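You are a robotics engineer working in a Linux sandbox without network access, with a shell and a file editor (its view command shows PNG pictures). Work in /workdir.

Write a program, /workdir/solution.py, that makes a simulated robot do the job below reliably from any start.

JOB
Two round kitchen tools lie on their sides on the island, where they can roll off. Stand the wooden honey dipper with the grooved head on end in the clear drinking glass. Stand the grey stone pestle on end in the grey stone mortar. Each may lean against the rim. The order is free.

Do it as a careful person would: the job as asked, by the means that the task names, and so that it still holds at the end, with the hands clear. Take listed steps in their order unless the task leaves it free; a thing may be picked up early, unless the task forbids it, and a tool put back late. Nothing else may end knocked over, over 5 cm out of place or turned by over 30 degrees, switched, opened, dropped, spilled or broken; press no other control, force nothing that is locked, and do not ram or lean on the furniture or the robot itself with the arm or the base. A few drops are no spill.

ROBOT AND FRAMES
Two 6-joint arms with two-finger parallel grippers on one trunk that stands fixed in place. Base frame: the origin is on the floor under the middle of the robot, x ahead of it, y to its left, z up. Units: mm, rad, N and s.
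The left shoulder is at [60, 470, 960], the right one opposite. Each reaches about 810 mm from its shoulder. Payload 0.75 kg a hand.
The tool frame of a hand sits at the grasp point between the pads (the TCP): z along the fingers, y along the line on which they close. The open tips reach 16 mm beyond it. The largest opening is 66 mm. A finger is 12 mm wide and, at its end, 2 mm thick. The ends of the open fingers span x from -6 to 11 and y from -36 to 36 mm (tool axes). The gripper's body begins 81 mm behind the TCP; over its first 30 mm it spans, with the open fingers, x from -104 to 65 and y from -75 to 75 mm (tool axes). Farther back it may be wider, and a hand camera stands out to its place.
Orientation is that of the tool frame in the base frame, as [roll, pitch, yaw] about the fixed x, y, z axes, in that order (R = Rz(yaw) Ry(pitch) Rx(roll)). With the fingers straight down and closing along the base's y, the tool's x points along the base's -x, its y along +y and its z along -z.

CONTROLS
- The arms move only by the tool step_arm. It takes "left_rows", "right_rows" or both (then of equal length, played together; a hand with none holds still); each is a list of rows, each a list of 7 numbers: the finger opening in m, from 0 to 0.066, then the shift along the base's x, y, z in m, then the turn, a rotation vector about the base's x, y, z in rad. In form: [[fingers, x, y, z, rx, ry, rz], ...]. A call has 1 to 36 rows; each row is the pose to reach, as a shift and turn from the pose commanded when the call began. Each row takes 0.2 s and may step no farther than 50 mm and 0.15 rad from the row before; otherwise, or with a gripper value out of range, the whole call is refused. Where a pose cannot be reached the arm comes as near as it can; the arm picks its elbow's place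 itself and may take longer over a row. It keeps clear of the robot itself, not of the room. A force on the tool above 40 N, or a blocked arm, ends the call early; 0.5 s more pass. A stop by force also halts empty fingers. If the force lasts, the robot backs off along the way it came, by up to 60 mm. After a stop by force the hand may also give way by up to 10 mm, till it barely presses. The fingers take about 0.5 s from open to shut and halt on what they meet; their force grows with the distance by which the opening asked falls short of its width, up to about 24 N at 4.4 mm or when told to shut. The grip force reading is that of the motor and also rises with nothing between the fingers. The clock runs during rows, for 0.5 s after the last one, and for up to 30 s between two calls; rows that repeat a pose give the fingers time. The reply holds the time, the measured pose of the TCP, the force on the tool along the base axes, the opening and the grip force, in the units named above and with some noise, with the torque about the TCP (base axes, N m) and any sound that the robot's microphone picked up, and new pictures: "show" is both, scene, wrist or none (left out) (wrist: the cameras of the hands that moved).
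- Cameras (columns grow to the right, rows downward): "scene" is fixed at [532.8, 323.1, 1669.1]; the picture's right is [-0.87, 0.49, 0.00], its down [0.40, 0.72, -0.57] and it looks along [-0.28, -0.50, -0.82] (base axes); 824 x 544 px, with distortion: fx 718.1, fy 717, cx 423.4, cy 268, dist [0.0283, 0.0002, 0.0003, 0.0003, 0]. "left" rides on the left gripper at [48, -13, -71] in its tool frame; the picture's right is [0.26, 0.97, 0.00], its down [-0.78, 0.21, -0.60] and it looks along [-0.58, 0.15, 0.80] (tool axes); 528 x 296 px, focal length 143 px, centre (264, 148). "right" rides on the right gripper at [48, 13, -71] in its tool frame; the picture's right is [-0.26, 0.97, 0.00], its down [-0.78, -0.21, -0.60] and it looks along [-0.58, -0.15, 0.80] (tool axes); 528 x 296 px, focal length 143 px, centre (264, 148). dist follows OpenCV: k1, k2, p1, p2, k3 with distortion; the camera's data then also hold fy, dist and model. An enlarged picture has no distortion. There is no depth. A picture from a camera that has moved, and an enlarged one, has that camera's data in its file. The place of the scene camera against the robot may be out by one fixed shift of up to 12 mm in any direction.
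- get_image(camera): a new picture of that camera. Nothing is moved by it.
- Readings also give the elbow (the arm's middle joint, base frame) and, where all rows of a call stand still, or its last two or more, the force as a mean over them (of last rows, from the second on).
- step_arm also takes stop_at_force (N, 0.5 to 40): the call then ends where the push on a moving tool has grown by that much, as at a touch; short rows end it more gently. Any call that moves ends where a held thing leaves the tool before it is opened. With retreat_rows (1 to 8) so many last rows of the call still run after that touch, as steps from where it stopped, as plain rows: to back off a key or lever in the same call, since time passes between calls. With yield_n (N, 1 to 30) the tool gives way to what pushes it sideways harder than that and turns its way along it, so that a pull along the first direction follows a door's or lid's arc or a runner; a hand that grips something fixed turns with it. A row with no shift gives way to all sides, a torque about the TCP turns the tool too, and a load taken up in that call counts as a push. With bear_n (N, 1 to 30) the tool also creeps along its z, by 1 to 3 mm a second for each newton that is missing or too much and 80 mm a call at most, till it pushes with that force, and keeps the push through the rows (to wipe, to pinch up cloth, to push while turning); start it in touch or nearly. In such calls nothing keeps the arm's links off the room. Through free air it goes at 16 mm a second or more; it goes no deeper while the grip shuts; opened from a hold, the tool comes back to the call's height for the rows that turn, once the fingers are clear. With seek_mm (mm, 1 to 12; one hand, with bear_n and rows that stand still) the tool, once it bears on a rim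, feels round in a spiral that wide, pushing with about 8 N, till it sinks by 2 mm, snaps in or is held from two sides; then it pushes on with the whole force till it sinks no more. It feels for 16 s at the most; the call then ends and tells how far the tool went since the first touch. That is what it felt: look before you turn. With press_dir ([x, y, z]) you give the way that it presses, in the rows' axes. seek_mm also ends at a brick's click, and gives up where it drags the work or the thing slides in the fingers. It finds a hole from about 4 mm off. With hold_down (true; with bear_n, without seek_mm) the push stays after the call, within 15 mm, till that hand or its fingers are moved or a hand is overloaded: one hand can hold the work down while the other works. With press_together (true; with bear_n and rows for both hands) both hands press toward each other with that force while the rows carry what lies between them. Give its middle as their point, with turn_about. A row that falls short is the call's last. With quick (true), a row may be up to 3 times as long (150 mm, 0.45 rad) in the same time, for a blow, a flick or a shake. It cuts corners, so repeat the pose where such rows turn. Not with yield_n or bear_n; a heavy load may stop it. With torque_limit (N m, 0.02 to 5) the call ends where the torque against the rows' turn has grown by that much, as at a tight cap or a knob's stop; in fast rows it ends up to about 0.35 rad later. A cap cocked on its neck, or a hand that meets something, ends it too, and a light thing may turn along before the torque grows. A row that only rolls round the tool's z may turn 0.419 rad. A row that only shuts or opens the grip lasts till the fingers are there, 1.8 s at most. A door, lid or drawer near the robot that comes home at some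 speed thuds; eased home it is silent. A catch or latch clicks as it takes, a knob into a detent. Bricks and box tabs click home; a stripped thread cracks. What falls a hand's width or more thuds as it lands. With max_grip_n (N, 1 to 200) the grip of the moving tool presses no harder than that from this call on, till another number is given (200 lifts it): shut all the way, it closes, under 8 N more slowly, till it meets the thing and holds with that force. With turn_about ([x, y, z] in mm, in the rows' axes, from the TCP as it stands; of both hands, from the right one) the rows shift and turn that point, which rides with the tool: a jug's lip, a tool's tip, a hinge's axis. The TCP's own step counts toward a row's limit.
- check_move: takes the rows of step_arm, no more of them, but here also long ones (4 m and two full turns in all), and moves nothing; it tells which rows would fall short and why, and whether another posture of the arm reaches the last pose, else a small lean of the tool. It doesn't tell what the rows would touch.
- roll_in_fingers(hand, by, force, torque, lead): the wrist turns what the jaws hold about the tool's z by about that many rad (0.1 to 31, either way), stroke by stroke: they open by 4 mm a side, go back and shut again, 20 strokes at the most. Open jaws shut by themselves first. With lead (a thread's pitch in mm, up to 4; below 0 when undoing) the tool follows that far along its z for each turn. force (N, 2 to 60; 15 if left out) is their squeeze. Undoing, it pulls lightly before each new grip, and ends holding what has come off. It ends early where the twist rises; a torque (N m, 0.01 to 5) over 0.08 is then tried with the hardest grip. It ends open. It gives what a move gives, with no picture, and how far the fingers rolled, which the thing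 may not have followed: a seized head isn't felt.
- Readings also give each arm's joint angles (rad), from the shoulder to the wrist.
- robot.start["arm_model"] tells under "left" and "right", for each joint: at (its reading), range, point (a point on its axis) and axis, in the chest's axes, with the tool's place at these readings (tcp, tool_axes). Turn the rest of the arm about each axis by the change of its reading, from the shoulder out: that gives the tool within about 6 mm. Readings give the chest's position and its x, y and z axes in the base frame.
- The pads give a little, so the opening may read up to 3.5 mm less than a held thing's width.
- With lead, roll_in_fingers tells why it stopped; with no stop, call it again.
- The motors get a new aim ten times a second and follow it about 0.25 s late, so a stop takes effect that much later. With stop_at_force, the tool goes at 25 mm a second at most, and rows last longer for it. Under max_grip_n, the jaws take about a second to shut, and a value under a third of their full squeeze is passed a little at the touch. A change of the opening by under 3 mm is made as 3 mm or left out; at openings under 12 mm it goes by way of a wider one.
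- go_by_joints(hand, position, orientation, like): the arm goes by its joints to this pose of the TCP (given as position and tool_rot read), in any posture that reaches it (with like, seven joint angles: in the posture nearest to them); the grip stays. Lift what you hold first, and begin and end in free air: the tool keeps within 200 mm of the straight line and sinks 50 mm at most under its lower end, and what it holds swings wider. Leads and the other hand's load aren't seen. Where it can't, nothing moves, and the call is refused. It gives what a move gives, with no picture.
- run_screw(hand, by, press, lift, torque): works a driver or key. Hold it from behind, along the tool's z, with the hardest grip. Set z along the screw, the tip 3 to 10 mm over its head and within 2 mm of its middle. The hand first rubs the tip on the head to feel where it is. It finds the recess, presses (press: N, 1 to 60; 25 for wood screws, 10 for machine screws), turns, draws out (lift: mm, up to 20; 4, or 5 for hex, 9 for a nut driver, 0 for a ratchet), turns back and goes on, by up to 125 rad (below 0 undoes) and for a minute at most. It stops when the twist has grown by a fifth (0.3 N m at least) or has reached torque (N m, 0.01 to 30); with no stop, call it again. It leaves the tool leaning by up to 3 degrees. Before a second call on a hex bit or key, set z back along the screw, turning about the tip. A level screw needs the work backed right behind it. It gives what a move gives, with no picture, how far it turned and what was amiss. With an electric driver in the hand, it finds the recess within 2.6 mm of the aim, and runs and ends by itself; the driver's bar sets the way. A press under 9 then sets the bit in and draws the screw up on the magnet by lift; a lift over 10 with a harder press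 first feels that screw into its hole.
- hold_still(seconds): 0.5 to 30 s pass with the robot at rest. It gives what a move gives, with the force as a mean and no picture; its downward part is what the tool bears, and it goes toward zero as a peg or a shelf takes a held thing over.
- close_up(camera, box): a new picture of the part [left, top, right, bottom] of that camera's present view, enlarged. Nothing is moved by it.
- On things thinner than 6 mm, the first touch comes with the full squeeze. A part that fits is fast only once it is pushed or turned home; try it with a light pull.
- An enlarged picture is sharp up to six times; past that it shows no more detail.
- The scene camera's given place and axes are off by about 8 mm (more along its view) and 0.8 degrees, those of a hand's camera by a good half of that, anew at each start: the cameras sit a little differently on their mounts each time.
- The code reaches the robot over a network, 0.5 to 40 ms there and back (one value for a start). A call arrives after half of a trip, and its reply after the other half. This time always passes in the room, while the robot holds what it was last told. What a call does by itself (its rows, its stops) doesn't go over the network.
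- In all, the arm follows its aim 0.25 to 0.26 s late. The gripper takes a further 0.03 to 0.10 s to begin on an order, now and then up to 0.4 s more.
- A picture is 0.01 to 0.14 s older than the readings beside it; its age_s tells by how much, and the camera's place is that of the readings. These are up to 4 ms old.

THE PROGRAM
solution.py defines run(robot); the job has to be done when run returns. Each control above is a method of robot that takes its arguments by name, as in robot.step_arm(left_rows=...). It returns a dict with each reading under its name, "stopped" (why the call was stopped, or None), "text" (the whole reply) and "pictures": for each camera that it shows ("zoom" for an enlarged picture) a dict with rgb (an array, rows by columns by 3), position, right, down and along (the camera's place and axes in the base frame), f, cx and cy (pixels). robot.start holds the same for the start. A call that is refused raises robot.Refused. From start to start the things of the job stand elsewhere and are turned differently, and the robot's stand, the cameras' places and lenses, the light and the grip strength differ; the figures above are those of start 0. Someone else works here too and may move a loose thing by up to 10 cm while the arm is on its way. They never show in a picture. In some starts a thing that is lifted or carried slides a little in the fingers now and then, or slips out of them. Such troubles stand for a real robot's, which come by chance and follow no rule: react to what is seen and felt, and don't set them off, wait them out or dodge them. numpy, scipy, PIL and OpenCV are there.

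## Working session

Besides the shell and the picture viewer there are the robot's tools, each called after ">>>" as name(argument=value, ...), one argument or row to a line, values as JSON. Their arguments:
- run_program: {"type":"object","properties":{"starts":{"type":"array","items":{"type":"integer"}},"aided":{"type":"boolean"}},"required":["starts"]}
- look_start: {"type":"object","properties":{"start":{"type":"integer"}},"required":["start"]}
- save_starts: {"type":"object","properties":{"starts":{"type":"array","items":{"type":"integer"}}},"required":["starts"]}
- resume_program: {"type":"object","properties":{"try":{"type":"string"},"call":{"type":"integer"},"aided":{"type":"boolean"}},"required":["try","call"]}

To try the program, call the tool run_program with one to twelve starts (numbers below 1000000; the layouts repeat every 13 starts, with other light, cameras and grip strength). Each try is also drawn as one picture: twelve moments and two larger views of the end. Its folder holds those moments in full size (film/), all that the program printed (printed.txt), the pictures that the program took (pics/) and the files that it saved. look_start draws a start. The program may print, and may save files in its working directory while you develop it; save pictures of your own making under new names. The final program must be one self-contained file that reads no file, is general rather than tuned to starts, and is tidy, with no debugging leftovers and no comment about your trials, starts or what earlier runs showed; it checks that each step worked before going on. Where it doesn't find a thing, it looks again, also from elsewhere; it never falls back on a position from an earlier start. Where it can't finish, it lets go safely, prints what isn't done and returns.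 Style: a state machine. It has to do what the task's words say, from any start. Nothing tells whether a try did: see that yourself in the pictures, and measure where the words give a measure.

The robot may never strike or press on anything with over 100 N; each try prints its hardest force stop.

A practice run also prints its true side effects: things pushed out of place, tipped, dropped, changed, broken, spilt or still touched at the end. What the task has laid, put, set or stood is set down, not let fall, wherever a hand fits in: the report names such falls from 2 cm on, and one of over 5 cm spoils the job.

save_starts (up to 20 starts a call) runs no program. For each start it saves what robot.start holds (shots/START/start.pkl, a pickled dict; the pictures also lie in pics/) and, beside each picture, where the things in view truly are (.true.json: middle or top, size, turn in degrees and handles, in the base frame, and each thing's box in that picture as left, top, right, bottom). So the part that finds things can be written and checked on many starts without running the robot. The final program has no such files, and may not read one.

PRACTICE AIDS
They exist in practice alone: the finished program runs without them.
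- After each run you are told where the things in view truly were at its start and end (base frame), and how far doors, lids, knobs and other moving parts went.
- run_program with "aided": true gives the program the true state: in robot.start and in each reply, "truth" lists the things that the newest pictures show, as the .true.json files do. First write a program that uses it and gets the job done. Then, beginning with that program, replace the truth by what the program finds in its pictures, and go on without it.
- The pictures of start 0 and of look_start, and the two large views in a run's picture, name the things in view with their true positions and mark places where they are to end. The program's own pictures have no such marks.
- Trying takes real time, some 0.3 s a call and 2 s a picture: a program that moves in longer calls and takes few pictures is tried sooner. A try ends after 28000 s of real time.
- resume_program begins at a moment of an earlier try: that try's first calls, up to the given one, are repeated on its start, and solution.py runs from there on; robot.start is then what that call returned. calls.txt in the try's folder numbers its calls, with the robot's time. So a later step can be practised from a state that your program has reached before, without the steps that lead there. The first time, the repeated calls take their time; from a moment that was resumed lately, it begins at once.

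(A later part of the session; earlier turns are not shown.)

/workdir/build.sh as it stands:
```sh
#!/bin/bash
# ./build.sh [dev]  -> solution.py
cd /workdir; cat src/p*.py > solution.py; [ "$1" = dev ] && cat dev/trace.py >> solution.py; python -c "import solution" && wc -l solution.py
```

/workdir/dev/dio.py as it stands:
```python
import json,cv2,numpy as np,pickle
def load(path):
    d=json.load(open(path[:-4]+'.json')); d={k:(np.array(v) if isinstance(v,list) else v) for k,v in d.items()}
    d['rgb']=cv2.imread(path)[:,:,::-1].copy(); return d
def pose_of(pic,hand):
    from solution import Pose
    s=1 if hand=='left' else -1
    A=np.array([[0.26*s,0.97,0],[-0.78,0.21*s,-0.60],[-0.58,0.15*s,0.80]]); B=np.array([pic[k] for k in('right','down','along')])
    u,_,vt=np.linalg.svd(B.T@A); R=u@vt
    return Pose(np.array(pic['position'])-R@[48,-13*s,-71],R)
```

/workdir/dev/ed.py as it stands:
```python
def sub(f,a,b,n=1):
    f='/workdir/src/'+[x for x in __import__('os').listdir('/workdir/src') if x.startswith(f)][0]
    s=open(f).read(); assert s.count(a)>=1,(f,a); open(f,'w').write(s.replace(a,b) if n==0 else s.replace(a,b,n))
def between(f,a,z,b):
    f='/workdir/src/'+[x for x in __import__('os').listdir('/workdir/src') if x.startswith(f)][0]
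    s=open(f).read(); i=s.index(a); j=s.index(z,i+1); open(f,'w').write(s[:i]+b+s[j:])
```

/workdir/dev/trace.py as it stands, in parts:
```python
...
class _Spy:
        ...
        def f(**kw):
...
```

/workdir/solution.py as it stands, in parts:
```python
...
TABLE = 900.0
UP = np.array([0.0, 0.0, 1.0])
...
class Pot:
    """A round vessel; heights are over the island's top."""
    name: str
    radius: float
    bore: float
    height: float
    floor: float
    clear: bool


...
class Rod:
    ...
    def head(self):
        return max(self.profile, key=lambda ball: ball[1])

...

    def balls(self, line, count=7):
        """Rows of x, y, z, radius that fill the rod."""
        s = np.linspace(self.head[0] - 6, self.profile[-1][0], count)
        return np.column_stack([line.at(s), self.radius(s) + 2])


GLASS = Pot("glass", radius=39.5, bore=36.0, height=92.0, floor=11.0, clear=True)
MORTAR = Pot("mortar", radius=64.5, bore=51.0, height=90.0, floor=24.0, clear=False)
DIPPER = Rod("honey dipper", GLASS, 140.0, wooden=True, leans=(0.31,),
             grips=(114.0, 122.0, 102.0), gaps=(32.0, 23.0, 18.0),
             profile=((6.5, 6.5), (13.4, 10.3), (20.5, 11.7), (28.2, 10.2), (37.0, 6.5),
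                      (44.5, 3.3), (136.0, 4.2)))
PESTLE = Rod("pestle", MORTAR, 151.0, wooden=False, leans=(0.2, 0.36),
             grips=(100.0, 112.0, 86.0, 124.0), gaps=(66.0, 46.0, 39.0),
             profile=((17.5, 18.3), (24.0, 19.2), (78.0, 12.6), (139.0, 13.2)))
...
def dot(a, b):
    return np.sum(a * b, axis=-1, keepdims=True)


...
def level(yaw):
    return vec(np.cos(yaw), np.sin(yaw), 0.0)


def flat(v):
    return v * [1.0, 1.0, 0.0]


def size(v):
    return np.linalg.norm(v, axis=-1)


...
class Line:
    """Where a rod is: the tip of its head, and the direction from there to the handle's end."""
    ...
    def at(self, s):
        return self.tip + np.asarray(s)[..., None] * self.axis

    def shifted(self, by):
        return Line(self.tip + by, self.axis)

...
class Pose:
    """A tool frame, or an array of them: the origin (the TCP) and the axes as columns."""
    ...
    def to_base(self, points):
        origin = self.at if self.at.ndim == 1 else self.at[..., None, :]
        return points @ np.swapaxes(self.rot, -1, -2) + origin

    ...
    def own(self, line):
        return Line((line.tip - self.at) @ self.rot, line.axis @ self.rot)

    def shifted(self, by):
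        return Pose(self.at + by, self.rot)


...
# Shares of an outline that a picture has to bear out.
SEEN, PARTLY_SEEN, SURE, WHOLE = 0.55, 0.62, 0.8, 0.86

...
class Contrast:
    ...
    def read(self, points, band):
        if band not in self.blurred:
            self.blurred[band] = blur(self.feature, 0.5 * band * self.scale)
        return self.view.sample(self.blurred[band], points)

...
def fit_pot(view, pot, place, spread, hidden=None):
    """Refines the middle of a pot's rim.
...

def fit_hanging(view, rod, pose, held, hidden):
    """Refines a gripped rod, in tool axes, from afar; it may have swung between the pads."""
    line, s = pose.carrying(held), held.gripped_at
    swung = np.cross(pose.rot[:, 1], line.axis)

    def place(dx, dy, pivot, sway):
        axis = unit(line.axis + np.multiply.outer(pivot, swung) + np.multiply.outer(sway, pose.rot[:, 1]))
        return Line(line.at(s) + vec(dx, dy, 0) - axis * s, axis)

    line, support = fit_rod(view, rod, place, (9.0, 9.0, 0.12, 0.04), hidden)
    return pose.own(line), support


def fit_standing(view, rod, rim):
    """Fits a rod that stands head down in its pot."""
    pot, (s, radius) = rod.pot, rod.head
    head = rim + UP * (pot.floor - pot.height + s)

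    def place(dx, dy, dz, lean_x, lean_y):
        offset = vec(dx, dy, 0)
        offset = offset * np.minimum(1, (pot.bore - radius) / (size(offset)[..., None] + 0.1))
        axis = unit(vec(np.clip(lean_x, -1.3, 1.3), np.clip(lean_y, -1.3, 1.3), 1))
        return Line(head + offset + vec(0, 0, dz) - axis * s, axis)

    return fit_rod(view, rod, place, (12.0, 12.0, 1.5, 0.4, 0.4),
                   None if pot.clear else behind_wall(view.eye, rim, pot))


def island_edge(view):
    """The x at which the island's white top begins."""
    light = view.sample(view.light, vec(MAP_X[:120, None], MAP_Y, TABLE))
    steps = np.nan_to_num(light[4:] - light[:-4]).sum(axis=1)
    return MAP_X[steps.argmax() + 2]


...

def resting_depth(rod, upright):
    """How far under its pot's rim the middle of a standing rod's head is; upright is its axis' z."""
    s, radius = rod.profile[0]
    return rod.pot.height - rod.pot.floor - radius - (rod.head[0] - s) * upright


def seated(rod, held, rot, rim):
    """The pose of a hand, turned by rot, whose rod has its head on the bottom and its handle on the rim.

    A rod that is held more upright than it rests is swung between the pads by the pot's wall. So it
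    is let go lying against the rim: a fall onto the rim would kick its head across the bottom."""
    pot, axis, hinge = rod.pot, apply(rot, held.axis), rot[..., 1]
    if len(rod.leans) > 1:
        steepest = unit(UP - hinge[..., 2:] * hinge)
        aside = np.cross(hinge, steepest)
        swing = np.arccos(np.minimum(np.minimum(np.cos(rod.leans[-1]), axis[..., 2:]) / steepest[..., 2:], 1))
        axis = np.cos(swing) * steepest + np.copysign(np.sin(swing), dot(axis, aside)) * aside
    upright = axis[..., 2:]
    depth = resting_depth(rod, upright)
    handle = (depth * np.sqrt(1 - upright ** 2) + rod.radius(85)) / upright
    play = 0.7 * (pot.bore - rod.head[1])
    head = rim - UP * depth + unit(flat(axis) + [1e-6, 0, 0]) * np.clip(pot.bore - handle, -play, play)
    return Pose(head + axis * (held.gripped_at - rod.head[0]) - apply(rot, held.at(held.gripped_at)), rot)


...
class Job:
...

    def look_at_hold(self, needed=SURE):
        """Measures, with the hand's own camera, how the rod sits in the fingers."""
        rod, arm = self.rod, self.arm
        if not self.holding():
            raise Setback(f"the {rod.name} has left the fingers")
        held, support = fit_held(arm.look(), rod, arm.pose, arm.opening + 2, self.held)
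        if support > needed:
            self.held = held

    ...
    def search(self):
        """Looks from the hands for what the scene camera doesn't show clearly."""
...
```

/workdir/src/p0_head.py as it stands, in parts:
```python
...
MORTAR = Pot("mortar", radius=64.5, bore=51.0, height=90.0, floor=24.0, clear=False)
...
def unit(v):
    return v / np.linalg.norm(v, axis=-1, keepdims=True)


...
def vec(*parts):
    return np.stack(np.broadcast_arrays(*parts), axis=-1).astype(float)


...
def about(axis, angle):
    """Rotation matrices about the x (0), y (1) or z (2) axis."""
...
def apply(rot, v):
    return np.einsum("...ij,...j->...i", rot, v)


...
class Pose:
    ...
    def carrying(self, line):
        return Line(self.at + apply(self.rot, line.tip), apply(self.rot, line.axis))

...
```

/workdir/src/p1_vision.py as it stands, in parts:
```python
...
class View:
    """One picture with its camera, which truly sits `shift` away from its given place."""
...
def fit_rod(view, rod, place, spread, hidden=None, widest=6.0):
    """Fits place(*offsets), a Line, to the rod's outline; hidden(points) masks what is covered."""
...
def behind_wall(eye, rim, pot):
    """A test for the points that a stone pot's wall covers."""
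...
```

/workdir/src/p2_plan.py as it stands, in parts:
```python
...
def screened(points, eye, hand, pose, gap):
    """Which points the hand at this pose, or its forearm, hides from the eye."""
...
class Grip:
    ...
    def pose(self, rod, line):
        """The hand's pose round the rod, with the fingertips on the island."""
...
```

```bash
cd /workdir && cat > t29.py <<'EOF'
import pickle,numpy as np,sys
sys.path.insert(0,'dev')
from dio import *
from solution import *
O=[o for o in pickle.load(open('dev/holds.pkl','rb'))]
def true(o):
    rod=PESTLE if o['rod']=='pestle' else DIPPER; t=o['t']; th=np.radians(abs(t['tilt']-90)); a=UP*np.cos(th)-level(np.radians(t['yaw']))*np.sin(th)
    return rod,Line(np.array(t['centre'])-a*rod.length/2,a)
def angle(a,b): return np.degrees(np.arccos(np.clip(a@b,-1,1)))
if __name__=='__main__':
  for name in('pestle','honey dipper'):
    for lo,hi in((0,.55),(.55,.7),(.7,.8),(.8,1)):
        E=[(angle(true(o)[1].axis,o['fit'][1]),(Pose(*o['pose']).own(Line(*o['fit'])).gripped_at-Pose(*o['pose']).own(true(o)[1]).gripped_at)) for o in O if o['rod']==name and o['kind']=='fit_held' and o['st']!='lift' and lo<o['sup']<=hi]
        if E: print(name,'held',lo,hi,len(E),'angle',np.sort(np.array(E)[:,0]).round()[-12:],'median %.0f'%np.median(np.array(E)[:,0]),'s',np.percentile(np.array(E)[:,1],[0,10,50,90,100]).round())
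    E=[]
    for o in O:
        if o['rod']==name and o['kind']=='fit_hanging' and o['st']=='lower':
            rod,T=true(o); F=Line(*o['fit']); s=Pose(*o['pose']).own(F).gripped_at; eye=np.array(load(o['pic'])['position']); h=rod.head[0]
            ray=F.at(h)-eye; F=F.shifted(ray*(T.at(h)[2]-F.at(h)[2])/ray[2]); re=np.r_[o['rimerr'],0]
            E.append((angle(T.axis,F.axis),size(flat(F.at(h)-T.at(h)-re)),size(flat(F.at(s)-T.at(s)-re)),o['sup']))
    print(name,'hanging',len(E),'angle head grip sup'); print(np.percentile(E,[10,50,75,90,100],axis=0).round(2))
EOF
python t29.py
```

```text
pestle held 0 0.55 2 angle [ 6. 67.] median 36 s [-1. -1.  1.  2.  3.]
pestle held 0.55 0.7 10 angle [ 2.  4.  4.  5. 12. 12. 12. 18. 28. 31.] median 12 s [-8. -5. -4.  4.  5.]
pestle held 0.7 0.8 8 angle [3. 5. 5. 6. 6. 6. 6. 8.] median 6 s [-10.  -9.  -4.   0.   8.]
pestle held 0.8 1 68 angle [ 7.  8.  8.  9.  9.  9. 10. 10. 12. 12. 12. 14.] median 5 s [-20.  -5.  -0.   6.  12.]
pestle hanging 34 angle head grip sup
[[ 1.03  0.56  1.81  0.83]
 [ 2.26  1.72  3.14  0.92]
 [ 3.95  3.49  5.38  0.93]
 [ 9.3   6.52  6.95  0.94]
 [17.15 13.3  25.16  0.95]]
honey dipper held 0.55 0.7 10 angle [ 2.  3.  3.  5.  8.  9.  9. 10. 10. 10.] median 9 s [-5. -4. -1.  2.  2.]
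honey dipper held 0.7 0.8 9 angle [ 3.  3.  5.  6.  7.  7.  7.  7. 10.] median 7 s [-5. -3. -1.  4.  4.]
honey dipper held 0.8 1 49 angle [ 8.  9.  9.  9. 10. 10. 11. 12. 17. 17. 18. 18.] median 6 s [-10.  -7.   1.   5.  10.]
honey dipper hanging 32 angle head grip sup
[[ 2.16  0.58  4.22  0.92]
 [ 4.01  1.16  5.86  0.94]
 [ 5.11  2.17  6.94  0.94]
 [ 6.39  4.58  8.39  0.95]
 [16.33 16.83 18.72  0.95]]
```

```bash
cd /workdir && cat > t30.py <<'EOF'
from t29 import *
from multiprocessing import Pool
J=[]; held=None
for o in O:
    P=Pose(*o['pose'])
    if o['kind']=='fit_held':
        if o['sup']>(.55 if o['st']=='lift' else .7): held=P.own(Line(*o['fit']))
    elif o['rod']=='pestle': J.append((o,held))
def fit(view,rod,pose,held,hidden,sp):
    line, s = pose.carrying(held), held.gripped_at
    def place(dx, dy, pivot, sway):
        axis = unit(apply(pose.rot,apply(about(1,pivot),held.axis)) + np.multiply.outer(sway, pose.rot[:, 1]))
        return Line(line.at(s) + vec(dx, dy, 0) - axis * s, axis)
    return fit_rod(view, rod, place, sp, hidden)
SP=[(9,9,.12,.04),(5,5,.08,.04),(7,7,.5,.04)]
def job(k):
    o,held=J[k]; P=Pose(*o['pose']); rod,T=true(o); v=View(load(o['pic']),o['bias']); w=behind_wall(v.eye,o['rim'],MORTAR)
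    hid=lambda p: screened(p,v.eye,o['hand'],P,o['op'])|w(p); R=[]
    for sp in SP:
        F,sup=fit(v,rod,P,held,hid,sp); s=held.gripped_at; h=24.
        ray=F.at(h)-v.eye; F=F.shifted(ray*(T.at(h)[2]-F.at(h)[2])/ray[2]); re=np.r_[o['rimerr'],0]
        R.append((angle(T.axis,F.axis),size(flat(F.at(h)-T.at(h)-re)),size(flat(F.at(s)-T.at(s)-re)),sup))
    return R
if __name__=='__main__':
    R=np.array(Pool(2).map(job,range(len(J))))
    for j,sp in enumerate(SP): print(sp,'\n',np.percentile(R[:,j],[50,75,90,97],axis=0).T.round(1)[:3].tolist())
    for k in range(len(J)):
        if R[k,0,3]<.86 or R[k,0,2]>8: print(J[k][0]['run'][5:],J[k][0]['st'],*['%2.0f %2.0f %2.0f %.2f |'%tuple(r) for r in R[k]])
EOF
python t30.py
```

```text
(9, 9, 0.12, 0.04) 
 [[2.3, 4.0, 8.7, 13.2], [1.8, 3.4, 7.3, 11.9], [3.9, 5.2, 6.6, 11.7]]
(5, 5, 0.08, 0.04) 
 [[2.4, 4.1, 8.6, 13.2], [1.9, 3.6, 8.3, 12.0], [3.8, 5.0, 7.6, 12.0]]
(7, 7, 0.5, 0.04) 
 [[2.3, 4.0, 7.6, 12.4], [1.7, 3.2, 6.1, 10.0], [3.9, 5.2, 6.6, 11.4]]
015_start24 lower  1  0  2 0.75 |  1  0  2 0.75 |  1  0  2 0.75 |
015_start60 line_up  5  4  2 0.73 | 10 10  4 0.76 | 10 10  4 0.79 |
015_start60 line_up  0  1  0 0.73 |  0  1  0 0.71 |  0  1  0 0.71 |
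015_start60 lower  3  7  2 0.74 |  3  7  2 0.74 |  3  7  2 0.74 |
015_start61 line_up 13  9  9 0.94 | 13  9  9 0.94 | 13  9  9 0.94 |
015_start61 lower 13  8 11 0.93 | 12  8 10 0.92 | 12  8 10 0.92 |
016_start67 line_up  9 10  3 0.84 |  9 10  3 0.84 | 10 10  3 0.83 |
016_start67 lower 13 13  5 0.83 | 13 13  5 0.83 | 14 13  5 0.84 |
017_start65 line_up  7  3 12 0.92 |  7  3 12 0.92 |  7  3 12 0.92 |
017_start65 lower  7  1  9 0.90 |  6  2  8 0.90 |  7  2  9 0.90 |
017_start66 line_up 10  4 11 0.92 |  8  4  8 0.92 |  6  4  6 0.92 |
017_start67 line_up  2  3  5 0.75 |  1  3  5 0.75 |  1  3  5 0.75 |
017_start67 lower  6  3  5 0.76 |  6  3  5 0.78 |  6  3  5 0.76 |
024_start71 line_up  7  3 12 0.92 |  7  3 12 0.92 |  7  3 12 0.92 |
024_start73 lower 10  1 13 0.89 |  9  1 13 0.80 | 10  1 13 0.87 |
024_start75 line_up 43 45  6 0.72 | 44 45  7 0.73 |  6  1  7 0.94 |
024_start75 line_up 37 24 15 0.74 | 53 51  9 0.69 | 12  0 11 0.94 |
024_start76 line_up  2  1  3 0.83 |  2  1  3 0.76 |  2  1  3 0.83 |
024_start76 lower  1  0  1 0.84 |  1  0  1 0.84 |  1  0  1 0.84 |
```

```bash
cd /workdir; cat > /tmp/e.py <<'EOF'
import sys; sys.path.insert(0,'dev')
from ed import *
sub('p0','leans=(0.2, 0.36)','leans=(0.2, 0.32)')
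between('p1','def fit_hanging(','def island_edge(','''def fit_hanging(view, rod, pose, held, hidden):
    """Refines a gripped rod, in tool axes, from afar; it may have swung between the pads."""
    s = held.gripped_at

    def place(dx, dy, pivot, sway):
        axis = apply(pose.rot, unit(apply(about(1, pivot), held.axis) + vec(0, sway, 0)))
        return Line(pose.to_base(held.at(s)) + vec(dx, dy, 0) - axis * s, axis)

    line, support = fit_rod(view, rod, place, (8.0, 8.0, 0.12 if rod.wooden else 0.5, 0.04), hidden)
    return pose.own(line), support


def fit_standing(view, rod, rim):
    """Fits a rod that stands head down in its pot; unless it is upright, its handle lies on the rim."""
    pot, depth = rod.pot, rod.resting_depth(0.9)

    def place(dx, dy, dz, lean_x, lean_y):
        offset, toward = vec(dx, dy, 0), vec(lean_x + 1e-6, lean_y, 0)
        offset = offset * np.minimum(1, pot.play / (size(offset)[..., None] + 0.1))
        along = dot(offset, unit(toward))
        to_rim = np.sqrt((pot.bore + 1.5) ** 2 - dot(offset, offset) + along ** 2) - along
        lean = np.arccos(rod.radius(85) / np.hypot(to_rim, depth)) - np.arctan2(depth, to_rim)
        lean = lean * np.minimum(1, size(toward)[..., None] / 0.1)
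        axis = np.cos(lean) * UP + np.sin(lean) * unit(toward)
        return Line(rim + offset + vec(0, 0, dz - depth) - axis * rod.head[0], axis)

    return fit_rod(view, rod, place, (14.0, 14.0, 1.0, 1.0, 1.0),
                   None if pot.clear else behind_wall(view.eye, rim, pot))


''')
sub('p0','''    """A round vessel; heights are over the island's top."""''','''    """A round vessel; heights are over the island's top.

    play: how far from its middle the head of its tool can lie on the bottom."""''')
sub('p0','''    floor: float
''','''    floor: float
    play: float
''')
sub('p0','floor=11.0, clear','floor=11.0, play=22.0, clear')
sub('p0','floor=24.0, clear','floor=24.0, play=23.0, clear')
sub('p0','''    def balls(self, line''','''    def resting_depth(self, upright):
        """How far under the rim the head's middle is when the rod stands; upright is its axis' z."""
        s, radius = self.profile[0]
        return self.pot.height - self.pot.floor - radius - (self.head[0] - s) * upright

    def balls(self, line''')
between('p2','def resting_depth(','def seated(','')
sub('p2','resting_depth(rod, ','rod.resting_depth(',0)
sub('p4','resting_depth(rod, ','rod.resting_depth(',0)
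sub('p1','SEEN, PARTLY_SEEN, SURE, WHOLE = 0.55, 0.62, 0.8, 0.86','SEEN, PARTLY_SEEN, LIKELY, SURE, WHOLE = 0.55, 0.62, 0.7, 0.8, 0.86')
sub('p4','def look_at_hold(self, needed=SURE)','def look_at_hold(self, needed=LIKELY)')
EOF
python /tmp/e.py; ./build.sh; cat > t31.py <<'EOF'
import glob,re,pickle,os,sys,numpy as np
sys.path.insert(0,'dev')
from dio import *
from solution import *
from multiprocessing import Pool
J=[]
for run in sorted(glob.glob('runs/01[2-7]_*')+glob.glob('runs/024_*')):
    T=open(run+'/trace.txt').read().split('\n'); LOG=pickle.load(open(run+'/log.pkl','rb'))
    pics=[p for p in sorted(glob.glob(run+'/pics/*.png'),key=lambda p:int(os.path.basename(p).split('_')[0])) if not os.path.basename(p).startswith('000')]
    k=-1; tr={}; last={}
    for l in T:
        w=l.split()
        if len(w)>1 and w[0].isdigit() and w[1] in('close_up','get_image'):
            k+=1; tr.update({t['name']:t for t in LOG[int(w[0])-1][2].get('truth') or [] if 'centre' in t})
        elif 'fit_standing' in l:
            m=re.search(r'(pestle|dipper) (\[.*?\]) yaw (\S+) lean (\d+) +sup (\S+)',l); name='pestle' if m[1]=='pestle' else 'honey dipper'
            if tr[name]['centre'][2]>950: last[name]=(run,name,pics[k],tr[name],float(m[4]),float(m[5]),tr['mortar' if name=='pestle' else 'tumbler'])
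    J+=last.values()
def job(j):
    run,name,pic,t,old,oldsup,pot=j; rod=PESTLE if name=='pestle' else DIPPER; v=View(load(pic))
    c=v.eye+v.axes[2]*0; ray=v.axes.T@np.r_[(v.extent/2-v.centre)/v.focal,1]; g=v.eye+ray*(990-v.eye[2])/ray[2]
    rim,s=max((fit_pot(v,rod.pot,x,12.) for x in(g,vec(*pot['centre'][:2],990))),key=lambda f:f[1])
    L,sup=fit_standing(v,rod,rim); th=np.radians(abs(t['tilt']-90)); a=UP*np.cos(th)-level(np.radians(t['yaw']))*np.sin(th)
    e=(L.at(125)-rim)-(np.array(t['centre'])+a*(125-rod.length/2)-vec(*pot['centre'][:2],TABLE+rod.pot.height))
    return abs(t['tilt']-90),np.degrees(L.lean),old,sup,oldsup,size(e)
if __name__=='__main__':
    R=np.array(Pool(2).map(job,J)); N=np.array([j[1] for j in J])
    for n in('pestle','honey dipper'):
        r=R[N==n]; print(n,len(r),'new err',np.percentile(r[:,1]-r[:,0],[0,10,50,90,100]).round(),'old',np.percentile(r[:,2]-r[:,0],[0,10,50,90,100]).round(),'sup',np.percentile(r[:,3],[0,10,50]).round(2),np.percentile(r[:,4],[0,10,50]).round(2),'handle err',np.percentile(r[:,5],[50,90,100]).round())
    r=R[N=='pestle']; print([(int(a),int(b),int(e)) for a,b,_,_,_,e in r if max(a,b)>33])
EOF
python t31.py
```

```text
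1491 solution.py
pestle 51 new err [-7. -4.  4. 15. 23.] old [-17. -10.   4.  14.  23.] sup [0.5  0.74 0.94] [0.72 0.81 0.94] handle err [ 8. 17. 27.]
honey dipper 51 new err [-3. -3.  4.  8. 18.] old [-3. -3.  4.  5. 18.] sup [0.89 0.91 0.94] [0.85 0.92 0.94] handle err [ 7. 10. 19.]
[(47, 40, 14), (39, 33, 7), (33, 36, 10), (36, 35, 2), (25, 42, 24), (51, 50, 3), (32, 37, 8), (25, 44, 20), (42, 47, 6), (46, 50, 7), (22, 36, 16), (34, 40, 9), (32, 37, 8), (24, 44, 23), (26, 35, 11), (29, 44, 27), (27, 37, 12), (49, 48, 3), (28, 41, 16), (50, 43, 10), (49, 42, 12)]
```

```bash
cd /workdir && ls && wc -l src/*.py && diff /tmp/src_019/p1_vision.py src/p1_vision.py
```

```text
build.sh
dev
m.png
mont.py
pics
runs
shots
solution.py
src
start0
t1.py
t10.py
t11.py
t12.py
t13.py
t14.py
t15.py
t16.py
t17.py
t18.py
t19.py
t2.py
t20.py
t21.py
t22.py
t23.py
t24.py
t25.py
t26.py
t27.py
t28.py
t29.py
t3.py
t30.py
t31.py
t4.py
t5.py
t6.py
t7.py
t8.py
t9.py
  203 src/p0_head.py
  421 src/p1_vision.py
  294 src/p2_plan.py
  159 src/p3_robot.py
  414 src/p4_job.py
 1491 total
8c8
< SEEN, PARTLY_SEEN, SURE, WHOLE = 0.55, 0.62, 0.8, 0.86
---
> SEEN, PARTLY_SEEN, LIKELY, SURE, WHOLE = 0.55, 0.62, 0.7, 0.8, 0.86
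287c287
<     s, up = (PAD - held.tip) @ held.axis, UP @ pose.rot
---
>     s, up = held.gripped_at, UP @ pose.rot
310,311c310
<     line, s = pose.carrying(held), (PAD - held.tip) @ held.axis
<     swung = np.cross(pose.rot[:, 1], line.axis)
---
>     s = held.gripped_at
314,315c313,314
<         axis = unit(line.axis + np.multiply.outer(pivot, swung) + np.multiply.outer(sway, pose.rot[:, 1]))
<         return Line(line.at(s) + vec(dx, dy, 0) - axis * s, axis)
---
>         axis = apply(pose.rot, unit(apply(about(1, pivot), held.axis) + vec(0, sway, 0)))
>         return Line(pose.to_base(held.at(s)) + vec(dx, dy, 0) - axis * s, axis)
317c316
<     line, support = fit_rod(view, rod, place, (9.0, 9.0, 0.12, 0.04), hidden)
---
>     line, support = fit_rod(view, rod, place, (8.0, 8.0, 0.12 if rod.wooden else 0.5, 0.04), hidden)
322,324c321,322
<     """Fits a rod that stands head down in its pot."""
<     pot, (s, radius) = rod.pot, rod.head
<     head = rim + UP * (pot.floor - pot.height + s)
---
>     """Fits a rod that stands head down in its pot; unless it is upright, its handle lies on the rim."""
>     pot, depth = rod.pot, rod.resting_depth(0.9)
327,330c325,332
<         offset = vec(dx, dy, 0)
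<         offset = offset * np.minimum(1, (pot.bore - radius) / (size(offset)[..., None] + 0.1))
<         axis = unit(vec(np.clip(lean_x, -1.3, 1.3), np.clip(lean_y, -1.3, 1.3), 1))
<         return Line(head + offset + vec(0, 0, dz) - axis * s, axis)
---
>         offset, toward = vec(dx, dy, 0), vec(lean_x + 1e-6, lean_y, 0)
>         offset = offset * np.minimum(1, pot.play / (size(offset)[..., None] + 0.1))
>         along = dot(offset, unit(toward))
>         to_rim = np.sqrt((pot.bore + 1.5) ** 2 - dot(offset, offset) + along ** 2) - along
>         lean = np.arccos(rod.radius(85) / np.hypot(to_rim, depth)) - np.arctan2(depth, to_rim)
>         lean = lean * np.minimum(1, size(toward)[..., None] / 0.1)
>         axis = np.cos(lean) * UP + np.sin(lean) * unit(toward)
>         return Line(rim + offset + vec(0, 0, dz - depth) - axis * rod.head[0], axis)
332c334
<     return fit_rod(view, rod, place, (12.0, 12.0, 1.5, 0.4, 0.4),
---
>     return fit_rod(view, rod, place, (14.0, 14.0, 1.0, 1.0, 1.0),
```

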